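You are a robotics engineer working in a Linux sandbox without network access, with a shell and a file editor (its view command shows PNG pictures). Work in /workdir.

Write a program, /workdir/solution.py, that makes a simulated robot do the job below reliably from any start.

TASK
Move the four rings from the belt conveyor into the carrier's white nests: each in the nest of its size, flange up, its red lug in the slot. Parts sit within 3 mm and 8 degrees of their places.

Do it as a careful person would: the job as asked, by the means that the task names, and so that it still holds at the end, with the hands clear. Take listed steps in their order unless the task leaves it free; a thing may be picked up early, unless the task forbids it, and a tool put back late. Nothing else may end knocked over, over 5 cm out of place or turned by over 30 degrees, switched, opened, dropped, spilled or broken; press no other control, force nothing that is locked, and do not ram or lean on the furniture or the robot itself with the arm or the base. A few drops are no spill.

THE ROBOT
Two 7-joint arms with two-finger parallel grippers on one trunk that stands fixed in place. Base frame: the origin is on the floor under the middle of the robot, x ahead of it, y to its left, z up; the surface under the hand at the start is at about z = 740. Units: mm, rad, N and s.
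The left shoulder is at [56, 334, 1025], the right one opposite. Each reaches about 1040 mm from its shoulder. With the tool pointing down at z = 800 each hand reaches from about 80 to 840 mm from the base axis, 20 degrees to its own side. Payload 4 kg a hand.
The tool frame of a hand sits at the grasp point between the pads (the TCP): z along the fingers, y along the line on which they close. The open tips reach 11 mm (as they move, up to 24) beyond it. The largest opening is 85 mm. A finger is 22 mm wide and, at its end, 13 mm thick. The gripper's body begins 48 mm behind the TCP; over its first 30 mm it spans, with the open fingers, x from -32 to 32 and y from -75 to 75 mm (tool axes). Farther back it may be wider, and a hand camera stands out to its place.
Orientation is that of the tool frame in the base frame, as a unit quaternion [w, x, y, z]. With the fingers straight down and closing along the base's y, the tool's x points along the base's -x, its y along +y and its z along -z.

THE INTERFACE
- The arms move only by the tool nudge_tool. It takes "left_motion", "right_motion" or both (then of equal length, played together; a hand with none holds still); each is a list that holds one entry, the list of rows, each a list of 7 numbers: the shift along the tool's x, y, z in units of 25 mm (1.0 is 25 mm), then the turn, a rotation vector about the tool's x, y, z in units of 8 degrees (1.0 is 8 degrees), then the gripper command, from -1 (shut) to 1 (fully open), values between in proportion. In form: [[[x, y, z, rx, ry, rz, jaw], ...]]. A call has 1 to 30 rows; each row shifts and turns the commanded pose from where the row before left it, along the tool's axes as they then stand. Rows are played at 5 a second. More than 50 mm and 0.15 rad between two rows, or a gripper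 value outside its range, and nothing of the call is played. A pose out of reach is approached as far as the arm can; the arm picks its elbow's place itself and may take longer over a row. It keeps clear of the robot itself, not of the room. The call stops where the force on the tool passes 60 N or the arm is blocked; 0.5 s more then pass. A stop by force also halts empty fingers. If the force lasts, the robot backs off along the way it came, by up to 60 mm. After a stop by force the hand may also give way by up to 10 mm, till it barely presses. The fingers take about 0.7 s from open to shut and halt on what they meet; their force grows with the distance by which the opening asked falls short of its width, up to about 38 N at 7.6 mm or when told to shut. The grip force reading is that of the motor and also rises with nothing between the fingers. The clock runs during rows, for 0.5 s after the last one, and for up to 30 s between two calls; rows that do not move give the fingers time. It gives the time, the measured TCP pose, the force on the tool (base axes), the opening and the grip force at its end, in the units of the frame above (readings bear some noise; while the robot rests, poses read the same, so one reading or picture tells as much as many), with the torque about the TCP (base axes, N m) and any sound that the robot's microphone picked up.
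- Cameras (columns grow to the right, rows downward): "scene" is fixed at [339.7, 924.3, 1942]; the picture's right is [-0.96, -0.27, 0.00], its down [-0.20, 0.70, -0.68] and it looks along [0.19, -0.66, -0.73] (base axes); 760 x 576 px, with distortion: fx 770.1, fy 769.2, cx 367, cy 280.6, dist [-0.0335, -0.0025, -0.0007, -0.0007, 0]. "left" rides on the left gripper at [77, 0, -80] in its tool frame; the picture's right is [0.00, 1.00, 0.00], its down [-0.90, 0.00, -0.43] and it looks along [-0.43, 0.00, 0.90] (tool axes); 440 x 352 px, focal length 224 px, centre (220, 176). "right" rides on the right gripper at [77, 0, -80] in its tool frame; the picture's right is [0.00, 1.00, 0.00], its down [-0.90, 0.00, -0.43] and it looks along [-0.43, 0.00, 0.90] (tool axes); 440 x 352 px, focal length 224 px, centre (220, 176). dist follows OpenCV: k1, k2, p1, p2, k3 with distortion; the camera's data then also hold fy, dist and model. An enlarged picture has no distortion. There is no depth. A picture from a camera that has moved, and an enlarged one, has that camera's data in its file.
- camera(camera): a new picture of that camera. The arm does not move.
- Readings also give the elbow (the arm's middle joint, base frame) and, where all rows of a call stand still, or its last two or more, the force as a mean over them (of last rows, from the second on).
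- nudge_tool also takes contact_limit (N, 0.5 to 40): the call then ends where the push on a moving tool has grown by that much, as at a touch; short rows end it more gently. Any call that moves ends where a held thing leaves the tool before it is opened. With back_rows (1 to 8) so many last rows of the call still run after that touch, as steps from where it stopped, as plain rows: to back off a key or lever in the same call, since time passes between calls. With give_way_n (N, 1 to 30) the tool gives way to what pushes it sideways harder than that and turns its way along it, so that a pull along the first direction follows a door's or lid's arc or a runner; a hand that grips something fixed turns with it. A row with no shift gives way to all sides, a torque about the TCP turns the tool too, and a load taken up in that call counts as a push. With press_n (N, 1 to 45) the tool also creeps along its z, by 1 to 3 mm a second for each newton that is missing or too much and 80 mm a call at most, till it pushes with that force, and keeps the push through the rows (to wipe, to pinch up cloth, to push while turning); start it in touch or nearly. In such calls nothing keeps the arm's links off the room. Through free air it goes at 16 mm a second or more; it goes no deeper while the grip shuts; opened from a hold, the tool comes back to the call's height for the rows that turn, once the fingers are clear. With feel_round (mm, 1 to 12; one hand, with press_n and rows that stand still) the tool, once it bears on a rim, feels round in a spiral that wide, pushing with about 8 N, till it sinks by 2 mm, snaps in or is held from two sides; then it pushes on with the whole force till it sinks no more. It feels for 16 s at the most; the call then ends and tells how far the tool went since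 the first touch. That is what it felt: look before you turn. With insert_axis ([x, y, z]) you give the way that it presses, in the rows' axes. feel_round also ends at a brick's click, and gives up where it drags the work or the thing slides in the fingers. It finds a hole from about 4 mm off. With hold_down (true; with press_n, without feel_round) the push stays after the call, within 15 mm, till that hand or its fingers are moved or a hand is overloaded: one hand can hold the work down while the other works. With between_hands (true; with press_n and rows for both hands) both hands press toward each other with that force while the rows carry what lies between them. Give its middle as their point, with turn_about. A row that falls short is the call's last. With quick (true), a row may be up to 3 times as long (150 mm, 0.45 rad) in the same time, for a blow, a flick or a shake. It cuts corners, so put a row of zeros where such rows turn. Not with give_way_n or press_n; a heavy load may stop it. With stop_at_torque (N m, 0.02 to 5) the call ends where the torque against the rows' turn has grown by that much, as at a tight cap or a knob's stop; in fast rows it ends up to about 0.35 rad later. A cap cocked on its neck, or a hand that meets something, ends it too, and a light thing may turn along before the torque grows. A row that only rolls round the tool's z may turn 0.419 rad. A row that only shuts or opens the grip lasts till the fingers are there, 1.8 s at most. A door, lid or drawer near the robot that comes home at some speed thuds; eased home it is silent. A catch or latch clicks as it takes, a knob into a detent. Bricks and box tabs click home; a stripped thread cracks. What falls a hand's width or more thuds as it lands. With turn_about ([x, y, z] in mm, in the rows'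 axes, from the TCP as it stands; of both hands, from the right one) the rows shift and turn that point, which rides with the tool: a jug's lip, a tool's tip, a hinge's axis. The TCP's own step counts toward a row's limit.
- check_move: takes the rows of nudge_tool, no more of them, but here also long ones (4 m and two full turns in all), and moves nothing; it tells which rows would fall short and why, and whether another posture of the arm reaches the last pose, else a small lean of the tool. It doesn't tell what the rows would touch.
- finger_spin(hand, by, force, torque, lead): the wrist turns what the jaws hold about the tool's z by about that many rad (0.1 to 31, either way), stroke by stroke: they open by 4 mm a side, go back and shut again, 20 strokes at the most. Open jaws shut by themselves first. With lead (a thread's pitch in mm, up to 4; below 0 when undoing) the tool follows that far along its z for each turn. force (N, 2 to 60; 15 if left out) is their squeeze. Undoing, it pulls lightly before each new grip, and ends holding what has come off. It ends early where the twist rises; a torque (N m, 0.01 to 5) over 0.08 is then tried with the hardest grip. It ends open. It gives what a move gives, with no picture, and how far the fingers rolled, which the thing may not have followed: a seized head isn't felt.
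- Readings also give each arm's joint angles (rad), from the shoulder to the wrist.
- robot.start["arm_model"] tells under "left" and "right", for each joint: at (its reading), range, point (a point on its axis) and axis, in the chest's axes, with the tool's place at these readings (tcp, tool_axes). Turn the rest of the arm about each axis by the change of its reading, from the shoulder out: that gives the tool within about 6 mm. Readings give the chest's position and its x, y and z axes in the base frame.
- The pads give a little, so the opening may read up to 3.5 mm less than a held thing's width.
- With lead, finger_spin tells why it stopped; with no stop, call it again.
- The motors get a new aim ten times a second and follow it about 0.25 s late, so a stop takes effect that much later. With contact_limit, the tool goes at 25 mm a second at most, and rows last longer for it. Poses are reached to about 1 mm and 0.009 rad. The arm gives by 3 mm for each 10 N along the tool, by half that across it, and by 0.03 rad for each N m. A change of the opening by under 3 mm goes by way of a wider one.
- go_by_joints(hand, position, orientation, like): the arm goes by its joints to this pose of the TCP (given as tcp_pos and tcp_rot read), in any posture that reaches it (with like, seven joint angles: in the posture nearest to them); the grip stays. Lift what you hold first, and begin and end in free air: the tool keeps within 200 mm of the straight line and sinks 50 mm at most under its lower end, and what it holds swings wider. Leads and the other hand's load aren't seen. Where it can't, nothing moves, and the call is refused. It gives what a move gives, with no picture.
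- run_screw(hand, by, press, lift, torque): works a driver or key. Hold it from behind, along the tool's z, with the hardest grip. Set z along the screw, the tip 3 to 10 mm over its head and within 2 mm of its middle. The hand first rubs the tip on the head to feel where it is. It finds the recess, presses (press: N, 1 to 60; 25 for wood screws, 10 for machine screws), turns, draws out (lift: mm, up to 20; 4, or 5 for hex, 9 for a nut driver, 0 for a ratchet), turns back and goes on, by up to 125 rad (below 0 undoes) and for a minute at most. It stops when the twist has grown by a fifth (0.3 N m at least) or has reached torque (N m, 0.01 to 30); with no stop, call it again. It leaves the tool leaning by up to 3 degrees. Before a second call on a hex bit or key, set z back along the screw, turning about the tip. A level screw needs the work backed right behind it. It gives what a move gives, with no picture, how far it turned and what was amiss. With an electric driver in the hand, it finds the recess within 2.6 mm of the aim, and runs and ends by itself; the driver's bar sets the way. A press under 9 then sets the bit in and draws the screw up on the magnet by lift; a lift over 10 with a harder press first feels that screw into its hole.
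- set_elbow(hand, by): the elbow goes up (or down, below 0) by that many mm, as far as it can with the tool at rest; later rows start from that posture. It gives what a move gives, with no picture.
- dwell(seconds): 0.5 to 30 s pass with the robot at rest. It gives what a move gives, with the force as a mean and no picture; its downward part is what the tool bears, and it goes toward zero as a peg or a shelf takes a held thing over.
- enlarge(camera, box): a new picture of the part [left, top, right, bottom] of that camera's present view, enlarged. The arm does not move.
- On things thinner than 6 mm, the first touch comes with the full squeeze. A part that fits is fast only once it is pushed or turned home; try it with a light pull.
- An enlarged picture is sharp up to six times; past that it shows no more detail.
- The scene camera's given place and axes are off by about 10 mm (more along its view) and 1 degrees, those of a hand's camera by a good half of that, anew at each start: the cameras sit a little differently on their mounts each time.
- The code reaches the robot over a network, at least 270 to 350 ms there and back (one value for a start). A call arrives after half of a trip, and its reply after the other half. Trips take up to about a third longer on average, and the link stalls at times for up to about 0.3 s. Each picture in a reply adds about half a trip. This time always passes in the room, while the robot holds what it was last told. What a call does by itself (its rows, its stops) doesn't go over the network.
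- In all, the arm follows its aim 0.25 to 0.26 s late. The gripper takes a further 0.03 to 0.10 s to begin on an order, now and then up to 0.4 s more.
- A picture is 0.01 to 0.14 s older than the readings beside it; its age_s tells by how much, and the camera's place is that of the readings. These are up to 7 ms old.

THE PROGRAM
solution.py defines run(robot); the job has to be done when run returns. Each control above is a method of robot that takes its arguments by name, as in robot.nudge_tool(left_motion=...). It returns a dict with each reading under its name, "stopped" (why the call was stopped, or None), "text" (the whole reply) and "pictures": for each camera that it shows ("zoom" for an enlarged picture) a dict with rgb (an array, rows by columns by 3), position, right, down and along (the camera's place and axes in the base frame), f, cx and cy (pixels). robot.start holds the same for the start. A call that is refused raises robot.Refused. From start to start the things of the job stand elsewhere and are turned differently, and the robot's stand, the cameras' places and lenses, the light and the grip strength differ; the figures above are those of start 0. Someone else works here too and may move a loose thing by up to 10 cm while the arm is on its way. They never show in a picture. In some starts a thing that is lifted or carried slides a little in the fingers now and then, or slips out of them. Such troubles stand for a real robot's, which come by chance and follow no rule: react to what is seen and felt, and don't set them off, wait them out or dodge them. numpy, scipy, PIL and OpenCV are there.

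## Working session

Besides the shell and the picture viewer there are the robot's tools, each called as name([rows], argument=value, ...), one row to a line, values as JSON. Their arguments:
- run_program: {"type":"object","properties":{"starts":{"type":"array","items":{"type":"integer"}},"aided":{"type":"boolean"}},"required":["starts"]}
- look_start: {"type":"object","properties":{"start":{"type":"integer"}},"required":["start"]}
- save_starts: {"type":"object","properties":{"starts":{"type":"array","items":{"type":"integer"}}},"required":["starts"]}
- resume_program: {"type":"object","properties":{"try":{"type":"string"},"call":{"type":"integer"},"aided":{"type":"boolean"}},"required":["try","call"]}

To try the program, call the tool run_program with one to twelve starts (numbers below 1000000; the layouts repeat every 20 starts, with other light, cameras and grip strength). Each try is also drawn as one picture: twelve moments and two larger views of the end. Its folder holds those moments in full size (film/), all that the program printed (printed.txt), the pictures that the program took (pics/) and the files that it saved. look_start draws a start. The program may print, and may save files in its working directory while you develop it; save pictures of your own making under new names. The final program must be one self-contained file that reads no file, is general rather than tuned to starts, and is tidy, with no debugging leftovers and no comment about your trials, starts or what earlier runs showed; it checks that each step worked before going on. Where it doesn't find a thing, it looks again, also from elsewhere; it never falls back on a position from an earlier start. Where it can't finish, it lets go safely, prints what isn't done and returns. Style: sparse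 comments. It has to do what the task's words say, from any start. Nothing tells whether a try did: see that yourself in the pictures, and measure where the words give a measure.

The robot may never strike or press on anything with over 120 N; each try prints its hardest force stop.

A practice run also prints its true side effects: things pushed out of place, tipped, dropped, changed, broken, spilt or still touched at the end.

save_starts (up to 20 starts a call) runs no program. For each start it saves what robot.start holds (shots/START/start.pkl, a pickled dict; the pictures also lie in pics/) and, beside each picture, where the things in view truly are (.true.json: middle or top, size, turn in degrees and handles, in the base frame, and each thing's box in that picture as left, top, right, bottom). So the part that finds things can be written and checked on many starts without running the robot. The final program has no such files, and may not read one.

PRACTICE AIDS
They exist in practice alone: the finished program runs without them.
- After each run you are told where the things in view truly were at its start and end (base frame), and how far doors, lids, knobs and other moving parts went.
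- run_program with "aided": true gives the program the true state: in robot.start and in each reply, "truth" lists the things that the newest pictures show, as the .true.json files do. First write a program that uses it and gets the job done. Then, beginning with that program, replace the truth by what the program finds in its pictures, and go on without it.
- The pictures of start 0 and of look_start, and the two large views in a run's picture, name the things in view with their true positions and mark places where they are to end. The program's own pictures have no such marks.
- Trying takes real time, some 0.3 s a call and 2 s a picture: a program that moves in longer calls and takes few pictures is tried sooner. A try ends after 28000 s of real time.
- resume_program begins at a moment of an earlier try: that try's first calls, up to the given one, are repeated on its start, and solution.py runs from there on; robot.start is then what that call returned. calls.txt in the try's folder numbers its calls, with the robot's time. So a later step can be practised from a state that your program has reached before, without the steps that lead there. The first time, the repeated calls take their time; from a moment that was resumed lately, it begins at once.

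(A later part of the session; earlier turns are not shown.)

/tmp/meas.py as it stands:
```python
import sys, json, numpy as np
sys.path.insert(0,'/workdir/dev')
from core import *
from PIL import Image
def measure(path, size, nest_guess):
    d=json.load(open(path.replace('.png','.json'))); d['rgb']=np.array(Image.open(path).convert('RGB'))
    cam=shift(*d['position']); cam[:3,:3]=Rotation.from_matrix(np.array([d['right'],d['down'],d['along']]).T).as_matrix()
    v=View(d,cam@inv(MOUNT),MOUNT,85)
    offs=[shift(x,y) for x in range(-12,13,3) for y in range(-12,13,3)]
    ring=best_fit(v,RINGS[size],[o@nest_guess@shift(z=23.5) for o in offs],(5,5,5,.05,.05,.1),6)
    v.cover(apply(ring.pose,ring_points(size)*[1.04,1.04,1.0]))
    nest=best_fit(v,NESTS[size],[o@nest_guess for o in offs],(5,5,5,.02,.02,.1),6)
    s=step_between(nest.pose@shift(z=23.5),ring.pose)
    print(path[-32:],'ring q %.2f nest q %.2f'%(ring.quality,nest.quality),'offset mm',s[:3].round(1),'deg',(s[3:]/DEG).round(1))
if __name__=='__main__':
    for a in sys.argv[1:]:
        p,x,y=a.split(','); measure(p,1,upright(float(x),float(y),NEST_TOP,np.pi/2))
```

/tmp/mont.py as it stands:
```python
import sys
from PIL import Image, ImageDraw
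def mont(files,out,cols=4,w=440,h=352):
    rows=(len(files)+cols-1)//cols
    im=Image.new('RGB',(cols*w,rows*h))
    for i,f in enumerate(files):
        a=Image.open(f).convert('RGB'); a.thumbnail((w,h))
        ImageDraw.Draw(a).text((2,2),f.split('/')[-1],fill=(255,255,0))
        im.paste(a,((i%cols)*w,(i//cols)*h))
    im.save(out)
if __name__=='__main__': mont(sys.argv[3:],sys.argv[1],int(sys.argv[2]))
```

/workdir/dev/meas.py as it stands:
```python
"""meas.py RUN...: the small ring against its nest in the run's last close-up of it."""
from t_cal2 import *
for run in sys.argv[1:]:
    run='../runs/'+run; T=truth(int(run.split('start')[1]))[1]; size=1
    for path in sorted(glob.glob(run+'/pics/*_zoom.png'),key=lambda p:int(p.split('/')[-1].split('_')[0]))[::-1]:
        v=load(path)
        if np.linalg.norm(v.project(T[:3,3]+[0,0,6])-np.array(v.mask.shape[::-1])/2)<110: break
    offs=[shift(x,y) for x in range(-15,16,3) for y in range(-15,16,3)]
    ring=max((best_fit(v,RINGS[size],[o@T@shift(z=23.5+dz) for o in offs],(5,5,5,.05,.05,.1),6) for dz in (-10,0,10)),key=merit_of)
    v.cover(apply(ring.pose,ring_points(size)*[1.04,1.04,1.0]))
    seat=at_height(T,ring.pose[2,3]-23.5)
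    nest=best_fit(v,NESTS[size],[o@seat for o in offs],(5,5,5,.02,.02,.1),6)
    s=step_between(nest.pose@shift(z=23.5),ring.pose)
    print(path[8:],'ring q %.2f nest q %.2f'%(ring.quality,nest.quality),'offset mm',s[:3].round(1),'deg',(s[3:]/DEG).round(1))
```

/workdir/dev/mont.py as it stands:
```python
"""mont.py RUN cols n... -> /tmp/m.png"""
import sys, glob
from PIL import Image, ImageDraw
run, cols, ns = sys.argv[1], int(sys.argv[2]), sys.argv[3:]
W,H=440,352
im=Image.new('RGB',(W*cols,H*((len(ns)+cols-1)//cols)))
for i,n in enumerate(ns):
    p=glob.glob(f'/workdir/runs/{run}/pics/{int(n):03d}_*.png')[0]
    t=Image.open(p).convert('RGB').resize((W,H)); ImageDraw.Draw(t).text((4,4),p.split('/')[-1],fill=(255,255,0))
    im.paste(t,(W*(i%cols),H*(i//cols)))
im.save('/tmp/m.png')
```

```bash
cd /workdir/dev; sed -n 1,420p p1_vision.py
```

```text
"""Load the four lugged rings from the belt conveyor into the carrier's nests.

Parts are found by fitting edge models to the hand cameras' pictures. Poses are 4 x 4 matrices
in the base frame (mm). A ring's or a nest's frame has its origin in the middle of the top face,
z up and x toward the lug or the slot. Sizes are numbered 0 (smallest) to 3.
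"""
import contextlib
import functools
import itertools
import operator
from collections import namedtuple

import cv2
import numpy as np
from numpy.lib.stride_tricks import sliding_window_view
from scipy.ndimage import map_coordinates, maximum_filter
from scipy.optimize import least_squares
from scipy.spatial.distance import cdist
from scipy.spatial.transform import Rotation

NAMES = ("smallest", "small", "large", "largest")
TABLE = 740.0
BELT = TABLE + 60.0
PLATE = TABLE + 12.0
NEST_HEIGHT = 10.5
NEST_TOP = PLATE + NEST_HEIGHT
RING_HEIGHT = 34.0
FLANGE = 4.0
DEG = np.pi / 180

Fit = namedtuple("Fit", "pose quality merit points pixels normals")
Glimpse = namedtuple("Glimpse", "pose quality midway")
merit_of = operator.attrgetter("merit")


# ---------------------------------------------------------------- poses

def shift(x=0.0, y=0.0, z=0.0):
    pose = np.eye(4)
    pose[:3, 3] = x, y, z
    return pose


def turn(x=0.0, y=0.0, z=0.0):
    pose = np.eye(4)
    pose[:3, :3] = Rotation.from_rotvec([x, y, z]).as_matrix()
    return pose


def step_pose(step):
    return shift(*step[:3]) @ turn(*step[3:])


def step_between(a, b):
    change = inv(a) @ b
    return np.r_[change[:3, 3], Rotation.from_matrix(change[:3, :3]).as_rotvec()]


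def inv(pose):
    return np.linalg.inv(pose)


def apply(pose, points):
    return np.asarray(points) @ pose[:3, :3].T + pose[:3, 3]


def apply_each(poses, points):
    return points @ np.swapaxes(poses[:, :3, :3], 1, 2) + poses[:, None, :3, 3]


def upright(x, y, z, yaw):
    return shift(x, y, z) @ turn(z=yaw)


def yaw_of(pose):
    return np.arctan2(pose[..., 1, 0] - pose[..., 0, 1], pose[..., 0, 0] + pose[..., 1, 1])


def tilt_of(pose):
    return np.arccos(np.clip(pose[..., 2, 2], -1, 1))


def wrap(angle):
    return (angle + np.pi) % (2 * np.pi) - np.pi


def at_height(pose, z):
    return shift(z=z - pose[2, 3]) @ pose


def apart(a, b):
    return np.linalg.norm(a[..., :2, 3] - b[..., :2, 3], axis=-1)


def angle_between(a, b):
    return np.arccos(np.clip(((a[..., :3, :3] * b[..., :3, :3]).sum((-1, -2)) - 1) / 2, -1, 1))


def unit(vectors):
    return vectors / (np.linalg.norm(vectors, axis=-1, keepdims=True) + 1e-9)


def corners(xs, ys, zs):
    return np.array(list(itertools.product(xs, ys, zs)), float)


DOWN = turn(x=np.pi)
MOUNT = shift(77, 0, -80) @ turn(y=-25.5 * DEG) @ turn(z=np.pi / 2)


def tip_reach(width):
    """How far the finger tips stand beyond the TCP at this opening."""
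    return 57.15 * np.sqrt(1 - (width / 114.3 - 0.11) ** 2) - 33.2


# ---------------------------------------------------------------- edge models

class Shape:
    def __init__(self):
        self.points, self.tangents = np.zeros((0, 3)), np.zeros((0, 3))

    def add(self, points, tangents):
        self.points = np.vstack([self.points, points])
        self.tangents = np.vstack([self.tangents, tangents])

    def add_circle(self, radius, z, gap, count=48):
        edge = np.arcsin(gap / radius)
        a = np.linspace(edge, 2 * np.pi - edge, count)
        self.add(np.c_[radius * np.cos(a), radius * np.sin(a), np.full(count, z)],
                 np.c_[-np.sin(a), np.cos(a), np.zeros(count)])

    def add_line(self, a, b, count=5):
        a, b = np.array(a, float), np.array(b, float)
        self.add(a + np.outer(np.linspace(0.2, 0.8, count), b - a),
                 np.tile((b - a) / np.linalg.norm(b - a), (count, 1)))

    def outline(self, eye):
        return self.points, self.tangents

    def edges(self, eye, part=None):
        """The edge points that the shape itself doesn't hide from eye, with their tangents."""
        points, tangents = part or self.outline(eye)
        rays = eye - points
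        rays /= np.linalg.norm(rays, axis=1)[:, None]
        along = np.r_[0.4, 0.8, 1.3, 2:66:1.5]
        seen = ~self.inside(points[:, None] + rays[:, None] * along[:, None]).any(1)
        return points[seen], tangents[seen]


class Nest(Shape):
    def __init__(self, size):
        super().__init__()
        self.bore, self.radius, self.slot, self.chamfer = 16.5 + 3 * size, 24.6 + 3 * size, 4.0, 1.0
        self.midway = (self.bore + self.radius) / 2
        for radius, z in ((self.radius, 0), (self.bore, -self.chamfer)):
            self.add_circle(radius, z, 6.5)
            self.add_circle(radius, -NEST_HEIGHT, 6.5, 32)
        for y, z in itertools.product((-self.slot, self.slot), (-self.chamfer, -NEST_HEIGHT)):
            self.add_line((self.bore, y, z), (self.radius - 0.5, y, z), 6)

    def inside(self, q):
        x, y, z = np.moveaxis(q, -1, 0)
        r, cut = np.hypot(x, y), np.maximum(0, z + self.chamfer) + 0.15
        wall = (r < self.radius - 0.15) & (r > self.bore + cut) & (z < -0.15)
        return wall & ~((x > 0) & (abs(y) < self.slot + cut))


class Ring(Shape):
    def __init__(self, size, lugged=True):
        super().__init__()
        self.bore, self.hollow, self.body, self.radius = (r + 3.0 * size for r in (10, 12, 16, 19))
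        self.lug, self.lug_half = (self.radius + 2.75) * lugged, 3.45
        self.cap = np.array([self.radius - 0.4, 0, -0.8])
        foot, cap_end, gap = 0.2 - RING_HEIGHT, self.radius - 3.85, 5 if lugged else 1
        self.add_circle(self.radius - 0.1, -0.2, gap)
        self.add_circle(self.bore + 0.1, 0, 1, 36)
        self.face = self.points, self.tangents
        self.add_circle(self.radius, -FLANGE, gap, 40)
        self.add_circle(self.bore, -FLANGE, 1, 30)
        self.add_circle(self.body + 0.2, -FLANGE - 0.2, gap, 30)
        self.add_circle(self.body - 0.1, foot + 0.7, gap)
        self.add_circle(self.hollow, -RING_HEIGHT, 1, 36)
        plain = len(self.points)
        if lugged:
            for side in (-1, 1):
                self.add_line((self.lug, side * self.lug_half, 0), (self.lug, side * self.lug_half, foot - 4), 10)
                self.add_line((self.body, side * self.lug_half, 0), (self.body, side * self.lug_half, foot - 4), 6)
                self.add_line((cap_end, side * 3.35, 0.1), (self.lug, side * 3.35, 0.1))
                self.add_line((self.body, side * self.lug_half, foot), (self.lug, side * self.lug_half, foot), 3)
            for x, z in ((self.lug, foot), (cap_end, 0.1)):
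                self.add_line((x, -self.lug_half, z), (x, self.lug_half, z), 6)
        self.rib = self.points[plain:], self.tangents[plain:]

    def outline(self, eye):
        distance = np.hypot(eye[0], eye[1])
        if distance < self.radius + 10:
            return self.points, self.tangents
        r = np.tile(np.r_[np.full(10, self.body), self.radius, self.radius], 2)
        z = np.tile(np.r_[np.linspace(-31, -7, 10), -2.8, -1.2], 2)
        a = np.arctan2(eye[1], eye[0]) + np.repeat([-1, 1], 12) * np.arccos(r / distance)
        limbs = np.c_[r * np.cos(a), r * np.sin(a), z]
        return np.vstack([self.points, limbs]), np.vstack([self.tangents, np.tile([0, 0, 1], (24, 1))])

    def inside(self, q):
        x, y, z = np.moveaxis(q, -1, 0)
        r = np.hypot(x, y)
        lug = (x > 0) & (x < self.lug - 0.15) & (abs(y) < self.lug_half - 0.2)
        flange = (r < self.radius - 0.25) & (r > self.bore + 0.25) & (z > 0.15 - FLANGE)
        wall = ((r < self.body - 0.25) | lug) & (r > self.hollow + 0.25)
        return (wall | flange) & (z < -0.15) & (z > 0.4 - RING_HEIGHT)


NESTS = [Nest(size) for size in range(4)]
RINGS = [Ring(size) for size in range(4)]
BUSHES = [Ring(size, lugged=False) for size in range(4)]
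MIDDLE = np.array([0, 0, -RING_HEIGHT / 2])


# ---------------------------------------------------------------- pictures

class View:
    """A hand camera's picture with the camera's pose; what the fingers cover is masked."""

    def __init__(self, picture, tool, mount, width):
        self.rgb = np.asarray(picture["rgb"], np.float32)
        self.f, self.centre = picture["f"], np.array([picture["cx"], picture["cy"]]) - 0.5
        self.tool, self.pose = tool, tool @ mount
        self.eye = self.pose[:3, 3]
        self.tensors = {}
        self.mask = np.zeros(self.rgb.shape[:2], np.uint8)
        self.explained = self.mask.copy()
        tip, half = tip_reach(width), width / 2 + 0.5
        for side in (-1, 1):
            self.cover(apply(tool, corners((-12, 12), (side * half, side * (half + 15)), (tip + 1, tip - 40))))
            self.cover(apply(tool, corners((-17, 17), (side * half, side * 75), (tip - 40, -75))))

    def cover(self, points):
        hull = cv2.convexHull(np.round(self.project(points)).astype(np.int32))
        cv2.fillConvexPoly(self.mask, hull, 1)

    def explain(self, shape, pose):
        """Mark the edges of a known thing, so that a search passes over them."""
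        radius = int(np.ceil(2.2 * self.scale(pose[:3, 3])))
        for pixel in self.project(apply(pose, shape.edges(apply(inv(pose), self.eye))[0])):
            cv2.circle(self.explained, tuple(np.round(pixel).astype(int).tolist()), radius, 1, -1)

    def project(self, points, camera=None):
        local = apply(inv(self.pose if camera is None else camera), points)
        return self.f * local[..., :2] / np.maximum(local[..., 2:], 1.0) + self.centre

    def ray(self, pixel):
        ray = self.pose[:3, :3] @ np.r_[(pixel - self.centre) / self.f, 1]
        return ray / np.linalg.norm(ray)

    def point_at(self, pixel, z):
        ray = self.ray(pixel)
        return self.eye + ray * (z - self.eye[2]) / min(ray[2], -1e-3)

    def farther(self, pose, factor):
        return shift(*(factor - 1) * (pose[:3, 3] - self.eye)) @ pose

    def scale(self, point):
        """Pixels per mm at this point."""
        return self.f / max((point - self.eye) @ self.pose[:3, 2], 20.0)

    def shows(self, pixels):
        rows, columns = self.mask.shape
        u, v = np.round(pixels[..., 0]).astype(int), np.round(pixels[..., 1]).astype(int)
        within = (u > 1) & (u < columns - 2) & (v > 1) & (v < rows - 2)
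        return within & (self.mask[np.clip(v, 0, rows - 1), np.clip(u, 0, columns - 1)] == 0)

    @staticmethod
    def sample(image, pixels):
        return map_coordinates(image, [pixels[..., 1], pixels[..., 0]], order=1, mode="nearest")

    def edge_strength(self, pixels, normals, blur):
        """The colour gradient along the normals, less its part across them."""
        blur = round(2 * max(blur, 1.0)) / 2
        if blur not in self.tensors:
            smooth = cv2.GaussianBlur(self.rgb, (0, 0), 0.8 * blur)
            gx, gy = (cv2.Sobel(smooth, -1, i, 1 - i) * blur / 8 for i in (1, 0))
            self.tensors[blur] = [(a * b).mean(2) for a, b in ((gx, gx), (gx, gy), (gy, gy))]
        xx, xy, yy = (self.sample(t, pixels) for t in self.tensors[blur])
        along = xx * normals[..., 0] ** 2 + 2 * xy * normals[..., 0] * normals[..., 1] + yy * normals[..., 1] ** 2
        return np.sqrt(np.maximum(along - 3 * (xx + yy - along), 0))

    def trace(self, points, tangents):
        pixels = self.project(points)
        ahead = self.project(points + 0.1 * tangents) - pixels
        ahead /= np.linalg.norm(ahead, axis=-1, keepdims=True) + 1e-9
        return pixels, ahead[..., ::-1] * [-1, 1]

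    def red_spots(self):
        """Middle pixel and area of each red patch."""
        red = self.rgb[..., 0]
        mask = (red - self.rgb[..., 1:].max(2)) / (red + 25) > 0.3
        _, _, stats, middles = cv2.connectedComponentsWithStats(mask.astype(np.uint8))
        return [(m, s[4]) for m, s in zip(middles[1:], stats[1:]) if s[4] >= 4]


Match = namedtuple("Match", "points pixels normals offset found shown share")


def shares(spots):
    """Weights for an outline's points (mm) that count crowded and coinciding edges only once."""
    return 1 / np.maximum(1 - cdist(spots, spots, "sqeuclidean") / 2.5 ** 2, 0).sum(1)


def match_edges(view, shape, pose, reach):
    """For each visible model point the picture's likeliest edge within reach pixels along its normal."""
    points, tangents = shape.edges(apply(inv(pose), view.eye))
    pixels, normals = view.trace(apply(pose, points), tangents @ pose[:3, :3].T)
    offsets = np.arange(-np.ceil(reach) - 1, np.ceil(reach) + 1.1, 0.5)
    profile = view.edge_strength(pixels[:, None] + normals[:, None] * offsets[:, None], normals[:, None], 1)
    before, here, after = profile[:, :-2], profile[:, 1:-1], profile[:, 2:]
    peaks = (here >= before) & (here > after) & (here > 2.0)
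    merit = peaks * np.sqrt(here) * np.exp(-(offsets[1:-1] / reach) ** 2)
    best = np.arange(len(points)), merit.argmax(1)
    wide = np.pad(profile, ((0, 0), (1, 1)), "edge")
    low, high = wide[:, :-4][best], wide[:, 4:][best]
    bend = np.minimum(low + high - 2 * here[best], -1e-6)
    offset = offsets[1:-1][best[1]] + np.clip(0.5 * (low - high) / bend, -0.5, 0.5)
    shown = view.shows(pixels)
    return Match(points, pixels + normals * offset[:, None], normals, offset, peaks.any(1) & shown, shown,
                 shares(pixels / view.scale(pose[:3, 3])))


def fit_shape(view, shape, guess, spread, reach=2.5):
    """Refine a pose on the picture's edges. spread: the guess's uncertainty along and about its axes.

    The quality is the share of the outline's length that is matched, in the direction where that is least.
    """
    pose, scale, firm = guess, view.scale(guess[:3, 3]), 1 / np.asarray(spread, float) ** 2
    for span in np.array([1, 0.75, 0.5, 0.35, 0.25, 0.25]) * reach * scale:
        span = max(span, 1.3)
        match = match_edges(view, shape, pose, span)
        if match.found.sum() < 25:
            return Fit(guess, 0.0, 0.0, None, None, None)
        points, pixels, normals, *_, share = (field[match.found] for field in match)
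        for _ in range(4):
            relative = inv(view.pose) @ pose
            local = apply(relative, points)
            plane = local[:, :2] / local[:, 2:]
            error = ((view.f * plane + view.centre - pixels) * normals).sum(1)
            pull = (np.c_[normals, -(normals * plane).sum(1)] * view.f / local[:, 2:]) @ relative[:3, :3]
            jacobian = np.c_[pull, np.cross(points, pull)]
            weight = 1.5 * share / (1 + (error / (0.4 * span)) ** 2) / max(1, span / 2) ** 2
            normal = jacobian.T @ (jacobian * weight[:, None]) + np.diag(firm)
            gradient = jacobian.T @ (weight * error) + firm * step_between(guess, pose)
            pose = pose @ step_pose(-np.linalg.solve(normal, gradient))
    tolerance = max(0.7, 0.4 * scale)
    match = match_edges(view, shape, pose, 1.5 * tolerance)
    good = match.found & (abs(match.offset) < tolerance)
    angles = np.arange(0, 180, 15) * DEG
    length = match.share * (np.c_[np.cos(angles), np.sin(angles)] @ match.normals.T) ** 4
    quality = (length @ good / (length @ np.where(match.shown, 1, 0.3) + 1e-9)).min()
    proof = match.share @ (good - 0.5 * (match.shown & ~good)) / (5 * shape.radius)
    return Fit(pose, quality, quality + proof, match.points[good], match.pixels[good], match.normals[good])


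def best_fit(view, shape, guesses, spread, keep=3):
    """Rank many guesses by the edges under them and refine the best few."""
    guesses = np.asarray(guesses)
    blur = 0.8 * view.scale(guesses[0][:3, 3])

    def support(poses, points, tangents):
        rotations = np.swapaxes(poses[:, :3, :3], 1, 2)
        pixels, normals = view.trace(points @ rotations + poses[:, None, :3, 3], tangents @ rotations)
        strength = view.edge_strength(pixels, normals, blur) * view.shows(pixels)
        return (strength / (strength + 5)).mean(1)

    if len(guesses) > 8 * keep:
        points, tangents = shape.edges(apply(inv(guesses.mean(0)), view.eye)) \
            if np.linalg.det(guesses.mean(0)) > 0.7 else shape.face
        guesses = guesses[np.argsort(-support(guesses, points, tangents))[:8 * keep]]
    merit = [support(g[None], *shape.edges(apply(inv(g), view.eye)))[0] for g in guesses]
    fits = [fit_shape(view, shape, guesses[i], spread) for i in np.argsort(merit)[::-1][:keep]]
    return max(fits, key=merit_of)


def fit_nest(view, nest, poses):
    return best_fit(view, nest, poses, (5, 5, 3, 0.01, 0.01, 0.15))


def spot_nests(view):
    """Glimpses of empty nests in a wide picture. A camera that sits off along its view sees them all a size off."""
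    pitch = 1.5
    grid = np.stack(np.meshgrid(np.arange(150, 900, pitch), np.arange(-650, 650, pitch), [NEST_TOP],
                                indexing="ij"), -1)[:, :, 0]
    pixels, grey = view.project(grid), view.rgb.min(2)
    plan = view.sample(grey, pixels)
    radius = pitch * np.hypot(*np.mgrid[-27:28, -27:28])
    angles = np.arange(0, 360, 3) * DEG
    midways = np.arange(17, 35, 1.0)
    scores = np.array([cv2.matchTemplate(plan, (abs(radius - midway) < 4).astype(np.float32), cv2.TM_CCOEFF_NORMED)
                       for midway in midways])
    score, midways = np.pad(scores.max(0), 27) * view.shows(pixels), np.pad(midways[scores.argmax(0)], 27)
    found = []
    for i, j in np.argwhere((score == maximum_filter(score, 21)) & (score > 0.55)):
        rim = view.project(grid[i, j] + midways[i, j] * np.c_[np.cos(angles), np.sin(angles), 0 * angles])
        level = view.sample(grey, rim)
        gap = np.where(view.shows(rim), np.roll(level, 1) + level + np.roll(level, -1), np.inf) / 3
        white, middle = np.median(level), plan[i, j]
        if white < 110 or gap.min() > 0.75 * white or middle > 0.65 * white:
            continue
        guess = upright(*grid[i, j], angles[gap.argmin()])
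        for nest in NESTS:
            placed = view.farther(guess, nest.midway / midways[i, j])
            fit = fit_nest(view, nest, [placed]) if abs(placed[2, 3] - NEST_TOP) < 35 else None
            if fit and fit.quality > 0.5:
                scale = (view.eye[2] - NEST_TOP) / (view.eye[2] - fit.pose[2, 3])
                found.append(Glimpse(view.farther(fit.pose, scale), fit.quality, scale * nest.midway))
    return found


def agree(a, b):
    return apart(a, b) < 35 and angle_between(a, b) < 12 * DEG
```

run_program(starts=[812,813,814,815,816,817,818,819,820,821,822,823])

```text
start 812: the program ran to its end; ended at 335 s after 154 calls; force stops 0; side effects: none; picture: runs/043_start812/film.png
truly, at the start (base frame, mm): smallest lugged ring middle [639.0, -289.0, 817.0], turned -154.0 degrees; small lugged ring middle [601.0, 119.0, 817.0], turned 25.0 degrees; large lugged ring middle [626.0, -195.0, 817.0], turned -18.0 degrees; largest lugged ring middle [633.0, -79.0, 818.0], turned 25.0 degrees; nest carrier middle [455.0, -100.0, 751.0], turned -90.0 degrees; two-way radio middle [880.0, -300.0, 832.0], turned -80.0 degrees; leaflet middle [823.0, 103.0, 873.0], turned -100.0 degrees
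truly, at the end (base frame, mm): smallest lugged ring middle [456.0, -50.0, 769.0], turned 0.0 degrees; small lugged ring middle [455.0, -248.0, 769.0], turned 91.0 degrees; large lugged ring middle [455.0, 49.0, 769.0], turned -90.0 degrees; largest lugged ring middle [453.0, -150.0, 769.0], turned -180.0 degrees; nest carrier middle [455.0, -100.0, 751.0], turned -90.0 degrees
smallest ring: it slipped out of the fingers
All four rings are in their nests.

start 813: the program ran to its end; ended at 381 s after 145 calls; force stops 0; side effects: none; picture: runs/043_start813/film.png
truly, at the start (base frame, mm): smallest lugged ring middle [559.0, -158.0, 817.0], turned -175.0 degrees; small lugged ring middle [564.0, 188.0, 817.0], turned 133.0 degrees; large lugged ring middle [552.0, -83.0, 817.0], turned 138.0 degrees; largest lugged ring middle [569.0, 82.0, 817.0], turned 110.0 degrees; nest carrier middle [405.0, 0.0, 751.0], turned -90.0 degrees; leaflet middle [819.0, 138.0, 873.0], turned -95.0 degrees; two-way radio middle [830.0, -200.0, 832.0], turned -80.0 degrees
truly, at the end (base frame, mm): smallest lugged ring middle [407.0, 51.0, 769.0], turned 0.0 degrees; large lugged ring middle [405.0, 148.0, 769.0], turned -90.0 degrees; largest lugged ring middle [403.0, -49.0, 769.0], turned 180.0 degrees; nest carrier middle [405.0, 0.0, 751.0], turned -90.0 degrees
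smallest ring: it is no longer where it was
All four rings are in their nests.

start 814: the program ran to its end; ended at 340 s after 132 calls; force stops 0; side effects: none; picture: runs/043_start814/film.png
truly, at the start (base frame, mm): smallest lugged ring middle [631.0, -375.0, 817.0], turned -28.0 degrees; small lugged ring middle [611.0, 259.0, 817.0], turned -104.0 degrees; large lugged ring middle [636.0, -219.0, 817.0], turned -173.0 degrees; largest lugged ring middle [619.0, -54.0, 817.0], turned -52.0 degrees; nest carrier middle [455.0, -50.0, 751.0], turned -90.0 degrees; leaflet middle [841.0, 87.0, 873.0], turned -83.0 degrees
truly, at the end (base frame, mm): smallest lugged ring middle [457.0, 1.0, 769.0], turned 0.0 degrees; small lugged ring middle [455.0, -199.0, 769.0], turned 90.0 degrees; large lugged ring middle [455.0, 99.0, 769.0], turned -90.0 degrees; largest lugged ring middle [453.0, -100.0, 769.0], turned -180.0 degrees; nest carrier middle [455.0, -50.0, 751.0], turned -90.0 degrees
All four rings are in their nests.

start 815: the program ran to its end; ended at 306 s after 139 calls; force stops 0; side effects: none; picture: runs/043_start815/film.png
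truly, at the start (base frame, mm): smallest lugged ring middle [551.0, -382.0, 817.0], turned 160.0 degrees; small lugged ring middle [569.0, 100.0, 817.0], turned -168.0 degrees; large lugged ring middle [555.0, -148.0, 817.0], turned -150.0 degrees; largest lugged ring middle [579.0, -33.0, 817.0], turned 148.0 degrees; nest carrier middle [405.0, -50.0, 751.0], turned -90.0 degrees; two-way radio middle [830.0, -250.0, 832.0], turned -80.0 degrees; leaflet middle [782.0, 181.0, 873.0], turned -93.0 degrees
truly, at the end (base frame, mm): smallest lugged ring middle [407.0, 0.0, 769.0], turned 0.0 degrees; small lugged ring middle [406.0, -198.0, 769.0], turned 90.0 degrees; large lugged ring middle [404.0, 98.0, 769.0], turned -89.0 degrees; largest lugged ring middle [403.0, -100.0, 769.0], turned 180.0 degrees; nest carrier middle [405.0, -50.0, 751.0], turned -90.0 degrees
smallest ring: it is no longer where it was
All four rings are in their nests.

start 816: the program ran to its end; ended at 295 s after 133 calls; force stops 0; side effects: none; picture: runs/043_start816/film.png
truly, at the start (base frame, mm): smallest lugged ring middle [671.0, -266.0, 817.0], turned 88.0 degrees; small lugged ring middle [662.0, 136.0, 817.0], turned 52.0 degrees; large lugged ring middle [684.0, -85.0, 817.0], turned 130.0 degrees; largest lugged ring middle [666.0, 39.0, 817.0], turned 109.0 degrees; nest carrier middle [505.0, -50.0, 751.0], turned -90.0 degrees; leaflet middle [912.0, 86.0, 873.0], turned -84.0 degrees
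truly, at the end (base frame, mm): smallest lugged ring middle [507.0, 0.0, 769.0], turned 0.0 degrees; small lugged ring middle [505.0, -199.0, 769.0], turned 90.0 degrees; large lugged ring middle [505.0, 99.0, 769.0], turned -90.0 degrees; largest lugged ring middle [503.0, -100.0, 769.0], turned 180.0 degrees; nest carrier middle [505.0, -50.0, 751.0], turned -90.0 degrees
All four rings are in their nests.

start 817: the program ran to its end; ended at 569 s after 249 calls; force stops 0; side effects: none; picture: runs/043_start817/film.png
truly, at the start (base frame, mm): smallest lugged ring middle [626.0, -115.0, 817.0], turned 103.0 degrees; small lugged ring middle [610.0, 339.0, 817.0], turned -33.0 degrees; large lugged ring middle [622.0, 8.0, 817.0], turned 107.0 degrees; largest lugged ring middle [629.0, 161.0, 817.0], turned 119.0 degrees; nest carrier middle [455.0, 0.0, 751.0], turned -90.0 degrees; leaflet middle [831.0, 264.0, 873.0], turned -104.0 degrees; two-way radio middle [880.0, -200.0, 832.0], turned -80.0 degrees
truly, at the end (base frame, mm): smallest lugged ring middle [456.0, 50.0, 769.0], turned 0.0 degrees; small lugged ring middle [455.0, -148.0, 769.0], turned 90.0 degrees; large lugged ring middle [455.0, 148.0, 769.0], turned -90.0 degrees; largest lugged ring middle [454.0, -51.0, 769.0], turned 180.0 degrees; nest carrier middle [455.0, 0.0, 751.0], turned -90.0 degrees
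smallest ring: it slipped out of the fingers
smallest ring: it slipped out of the fingers
smallest ring: it slipped out of the fingers
smallest ring: its nest isn't to be seen
All four rings are in their nests.

start 818: the program ran to its end; ended at 363 s after 133 calls; force stops 0; side effects: none; picture: runs/043_start818/film.png
truly, at the start (base frame, mm): smallest lugged ring middle [577.0, -315.0, 817.0], turned 83.0 degrees; small lugged ring middle [569.0, 107.0, 817.0], turned -85.0 degrees; large lugged ring middle [571.0, -63.0, 817.0], turned -48.0 degrees; largest lugged ring middle [569.0, 31.0, 817.0], turned 110.0 degrees; two-way radio middle [830.0, -250.0, 832.0], turned -80.0 degrees; nest carrier middle [405.0, -50.0, 751.0], turned -90.0 degrees; leaflet middle [764.0, 65.0, 873.0], turned -97.0 degrees
truly, at the end (base frame, mm): smallest lugged ring middle [407.0, 0.0, 769.0], turned 1.0 degrees; small lugged ring middle [405.0, -198.0, 769.0], turned 91.0 degrees; large lugged ring middle [405.0, 98.0, 769.0], turned -90.0 degrees; largest lugged ring middle [403.0, -100.0, 769.0], turned 180.0 degrees; nest carrier middle [405.0, -50.0, 751.0], turned -90.0 degrees
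All four rings are in their nests.

start 819: the program ran to its end; ended at 303 s after 137 calls; force stops 0; side effects: none; picture: runs/043_start819/film.png
truly, at the start (base frame, mm): smallest lugged ring middle [558.0, -234.0, 817.0], turned 75.0 degrees; small lugged ring middle [559.0, 322.0, 817.0], turned 98.0 degrees; large lugged ring middle [554.0, -90.0, 817.0], turned 48.0 degrees; largest lugged ring middle [570.0, 71.0, 817.0], turned -1.0 degrees; nest carrier middle [405.0, 50.0, 751.0], turned -90.0 degrees; leaflet middle [810.0, 256.0, 873.0], turned -85.0 degrees; two-way radio middle [830.0, -150.0, 832.0], turned -80.0 degrees
truly, at the end (base frame, mm): smallest lugged ring middle [406.0, 100.0, 769.0], turned 0.0 degrees; small lugged ring middle [406.0, -98.0, 769.0], turned 90.0 degrees; large lugged ring middle [405.0, 199.0, 769.0], turned -90.0 degrees; largest lugged ring middle [404.0, 0.0, 769.0], turned 180.0 degrees; nest carrier middle [405.0, 50.0, 751.0], turned -90.0 degrees
All four rings are in their nests.

start 820: the program ran to its end; ended at 325 s after 141 calls; force stops 0; side effects: none; picture: runs/043_start820/film.png
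truly, at the start (base frame, mm): smallest lugged ring middle [657.0, -218.0, 817.0], turned 7.0 degrees; small lugged ring middle [687.0, 227.0, 817.0], turned 119.0 degrees; large lugged ring middle [677.0, 130.0, 817.0], turned -101.0 degrees; largest lugged ring middle [669.0, -19.0, 817.0], turned 110.0 degrees; nest carrier middle [505.0, -100.0, 751.0], turned -90.0 degrees; leaflet middle [908.0, 153.0, 873.0], turned -103.0 degrees
truly, at the end (base frame, mm): smallest lugged ring middle [507.0, -50.0, 769.0], turned -1.0 degrees; small lugged ring middle [505.0, -249.0, 769.0], turned 90.0 degrees; large lugged ring middle [505.0, 48.0, 769.0], turned -90.0 degrees; largest lugged ring middle [504.0, -150.0, 769.0], turned 180.0 degrees; nest carrier middle [505.0, -100.0, 751.0], turned -90.0 degrees
All four rings are in their nests.

start 821: the program ran to its end; ended at 306 s after 129 calls; force stops 0; side effects: none; picture: runs/043_start821/film.png
truly, at the start (base frame, mm): smallest lugged ring middle [558.0, 91.0, 817.0], turned -27.0 degrees; small lugged ring middle [556.0, 428.0, 817.0], turned 41.0 degrees; large lugged ring middle [559.0, -39.0, 817.0], turned -70.0 degrees; largest lugged ring middle [570.0, 191.0, 817.0], turned -91.0 degrees; nest carrier middle [405.0, 100.0, 751.0], turned -90.0 degrees; leaflet middle [764.0, 230.0, 873.0], turned -95.0 degrees
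truly, at the end (base frame, mm): smallest lugged ring middle [407.0, 150.0, 769.0], turned 0.0 degrees; small lugged ring middle [405.0, -49.0, 769.0], turned 90.0 degrees; large lugged ring middle [406.0, 249.0, 769.0], turned -90.0 degrees; largest lugged ring middle [404.0, 50.0, 769.0], turned 180.0 degrees; nest carrier middle [405.0, 100.0, 751.0], turned -90.0 degrees
All four rings are in their nests.

start 822: the program ran to its end; ended at 347 s after 157 calls; force stops 0; side effects: none; picture: runs/043_start822/film.png
truly, at the start (base frame, mm): smallest lugged ring middle [630.0, -444.0, 817.0], turned 95.0 degrees; small lugged ring middle [606.0, 223.0, 817.0], turned -151.0 degrees; large lugged ring middle [632.0, -363.0, 817.0], turned 135.0 degrees; largest lugged ring middle [619.0, -166.0, 817.0], turned 27.0 degrees; nest carrier middle [455.0, -100.0, 751.0], turned -90.0 degrees; leaflet middle [853.0, 18.0, 873.0], turned -83.0 degrees; two-way radio middle [880.0, -300.0, 832.0], turned -80.0 degrees
truly, at the end (base frame, mm): smallest lugged ring middle [457.0, -49.0, 769.0], turned -1.0 degrees; small lugged ring middle [456.0, -249.0, 769.0], turned 91.0 degrees; large lugged ring middle [456.0, 49.0, 769.0], turned -91.0 degrees; largest lugged ring middle [453.0, -150.0, 769.0], turned 180.0 degrees; nest carrier middle [455.0, -100.0, 751.0], turned -90.0 degrees
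large ring: it slipped out of the fingers
All four rings are in their nests.

start 823: the program ran to its end; ended at 371 s after 147 calls; force stops 0; side effects: none; picture: runs/043_start823/film.png
truly, at the start (base frame, mm): smallest lugged ring middle [641.0, -349.0, 817.0], turned -155.0 degrees; small lugged ring middle [635.0, 217.0, 817.0], turned 154.0 degrees; large lugged ring middle [617.0, -160.0, 817.0], turned 84.0 degrees; largest lugged ring middle [617.0, 48.0, 817.0], turned 108.0 degrees; nest carrier middle [455.0, -50.0, 751.0], turned -90.0 degrees; two-way radio middle [880.0, -250.0, 832.0], turned -80.0 degrees
truly, at the end (base frame, mm): smallest lugged ring middle [456.0, 1.0, 769.0], turned 0.0 degrees; small lugged ring middle [456.0, -198.0, 769.0], turned 90.0 degrees; large lugged ring middle [455.0, 99.0, 769.0], turned -90.0 degrees; largest lugged ring middle [453.0, -100.0, 769.0], turned -180.0 degrees; nest carrier middle [455.0, -50.0, 751.0], turned -90.0 degrees
smallest ring: it is no longer where it was
All four rings are in their nests.
```

```bash
cd /workdir/dev; python3 meas.py 043_start813; ls ../runs/043_start813/pics | grep png | tail -7; n=$(ls ../runs/043_start813/pics | grep png | tail -6 | cut -c1-3 | sed 's/^0*//'); python3 mont.py 043_start813 3 $n
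```

```text
043_start813/pics/169_zoom.png ring q 0.90 nest q 0.51 offset mm [ 0.  -1.  -1.5] deg [0.3 0.2 4.1]
165_zoom.png
167_right.png
169_zoom.png
170_zoom.png
173_left.png
174_zoom.png
175_zoom.png
```

View /tmp/m.png

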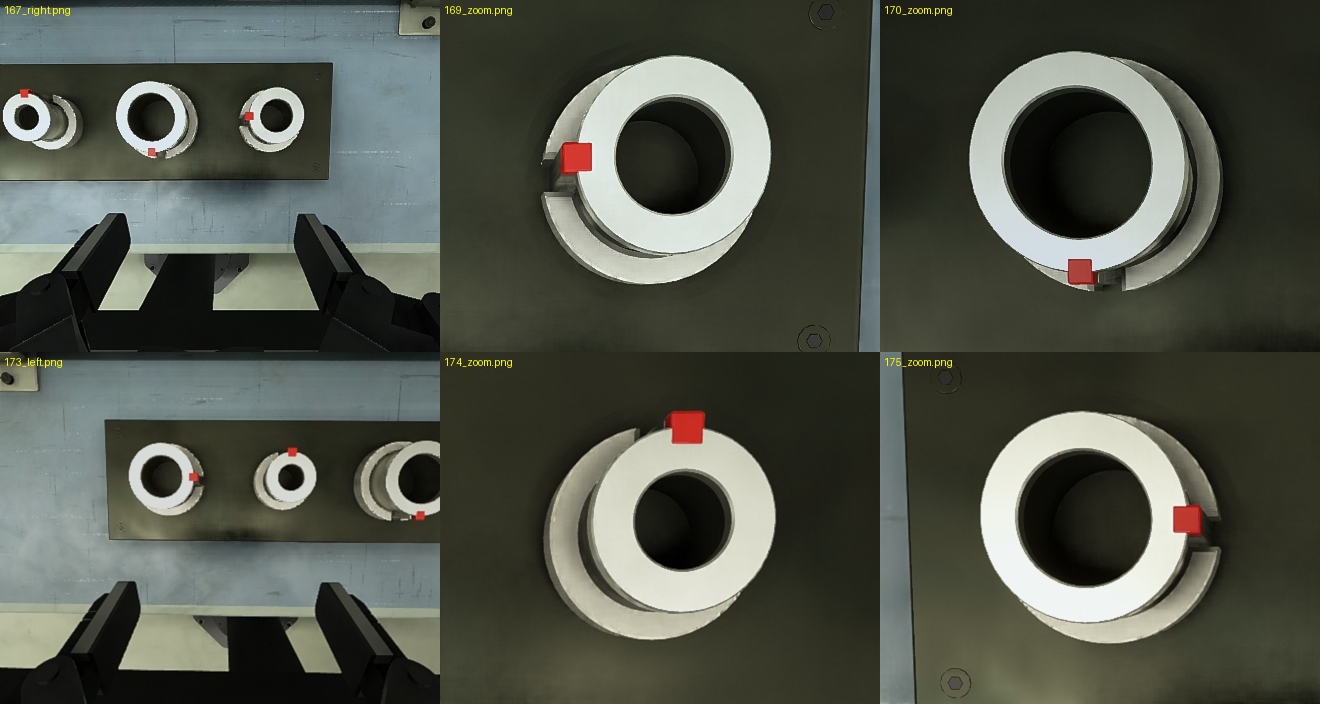

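```bash
cd /workdir/runs/043_start817; awk '{printf "%s:%s ", $1,substr($4,1,3)}' calls.txt | fold -w 200; echo; ls pics | grep png | sed 's/.png//' | tr '\n' ' '
```

```text
1:nud 2:nud 3:cam 4:nud 5:cam 6:nud 7:cam 8:nud 9:cam 10:enl 11:enl 12:nud 13:cam 14:enl 15:nud 16:nud 17:cam 18:nud 19:cam 20:nud 21:cam 22:nud 23:cam 24:enl 25:nud 26:cam 27:nud 28:cam 29:enl 30:enl
 31:enl 32:enl 33:nud 34:cam 35:enl 36:che 37:nud 38:nud 39:enl 40:nud 41:nud 42:nud 43:enl 44:che 45:nud 46:nud 47:nud 48:nud 49:nud 50:nud 51:nud 52:cam 53:enl 54:enl 55:nud 56:cam 57:enl 58:che 59:
nud 60:nud 61:enl 62:nud 63:nud 64:enl 65:che 66:nud 67:nud 68:nud 69:nud 70:nud 71:nud 72:nud 73:cam 74:enl 75:enl 76:nud 77:cam 78:enl 79:che 80:nud 81:nud 82:enl 83:nud 84:nud 85:enl 86:che 87:nud 
88:enl 89:che 90:nud 91:nud 92:nud 93:nud 94:enl 95:nud 96:nud 97:cam 98:enl 99:che 100:nud 101:nud 102:enl 103:nud 104:nud 105:enl 106:che 107:nud 108:nud 109:nud 110:nud 111:nud 112:nud 113:cam 114:
enl 115:nud 116:cam 117:enl 118:che 119:nud 120:nud 121:enl 122:nud 123:nud 124:nud 125:enl 126:che 127:nud 128:enl 129:enl 130:che 131:nud 132:enl 133:che 134:nud 135:nud 136:nud 137:nud 138:enl 139:
nud 140:cam 141:enl 142:enl 143:enl 144:enl 145:nud 146:nud 147:cam 148:enl 149:enl 150:nud 151:cam 152:enl 153:che 154:nud 155:nud 156:enl 157:nud 158:nud 159:enl 160:che 161:nud 162:nud 163:enl 164:
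nud 165:enl 166:nud 167:enl 168:nud 169:enl 170:nud 171:nud 172:enl 173:nud 174:cam 175:enl 176:che 177:nud 178:nud 179:enl 180:nud 181:nud 182:nud 183:enl 184:che 185:nud 186:enl 187:nud 188:enl 189:
nud 190:enl 191:nud 192:nud 193:enl 194:nud 195:cam 196:enl 197:che 198:nud 199:nud 200:enl 201:nud 202:nud 203:enl 204:che 205:nud 206:nud 207:enl 208:nud 209:enl 210:nud 211:enl 212:nud 213:enl 214:
nud 215:nud 216:enl 217:nud 218:nud 219:cam 220:enl 221:che 222:nud 223:nud 224:enl 225:nud 226:nud 227:enl 228:che 229:nud 230:enl 231:nud 232:enl 233:nud 234:enl 235:nud 236:enl 237:nud 238:nud 239:
enl 240:nud 241:cam 242:enl 243:enl 244:nud 245:nud 246:cam 247:enl 248:enl 249:nud 
000_left 000_right 000_scene 004_left 007_left 009_left 012_left 013_zoom 014_zoom 016_left 018_zoom 022_right 024_right 027_right 030_right 031_zoom 033_right 036_right 037_zoom 038_zoom 039_zoom 040_zoom 043_right 044_zoom 049_zoom 053_zoom 065_right 066_zoom 067_zoom 070_right 071_zoom 075_zoom 079_zoom 090_left 091_zoom 092_zoom 096_left 097_zoom 102_zoom 106_zoom 110_zoom 117_zoom 121_right 122_zoom 127_zoom 130_zoom 139_right 140_zoom 143_right 144_zoom 148_zoom 152_zoom 156_zoom 157_zoom 160_zoom 167_zoom 169_right 170_zoom 171_zoom 172_zoom 173_zoom 177_left 178_zoom 179_zoom 181_left 182_zoom 186_zoom 189_zoom 195_zoom 197_zoom 199_zoom 201_zoom 205_zoom 207_left 208_zoom 212_zoom 216_zoom 220_zoom 222_zoom 224_zoom 227_zoom 229_left 230_zoom 235_zoom 238_zoom 243_zoom 245_zoom 247_zoom 249_zoom 252_zoom 256_right 257_zoom 261_zoom 264_zoom 267_zoom 270_zoom 272_zoom 274_zoom 277_zoom 279_right 280_zoom 281_zoom 284_left 285_zoom 286_zoom 
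```

```bash
cd /workdir/dev; python3 mont.py 043_start817 3 144 148 152 156 157 160 169 178 189
```

```text
(no output)
```

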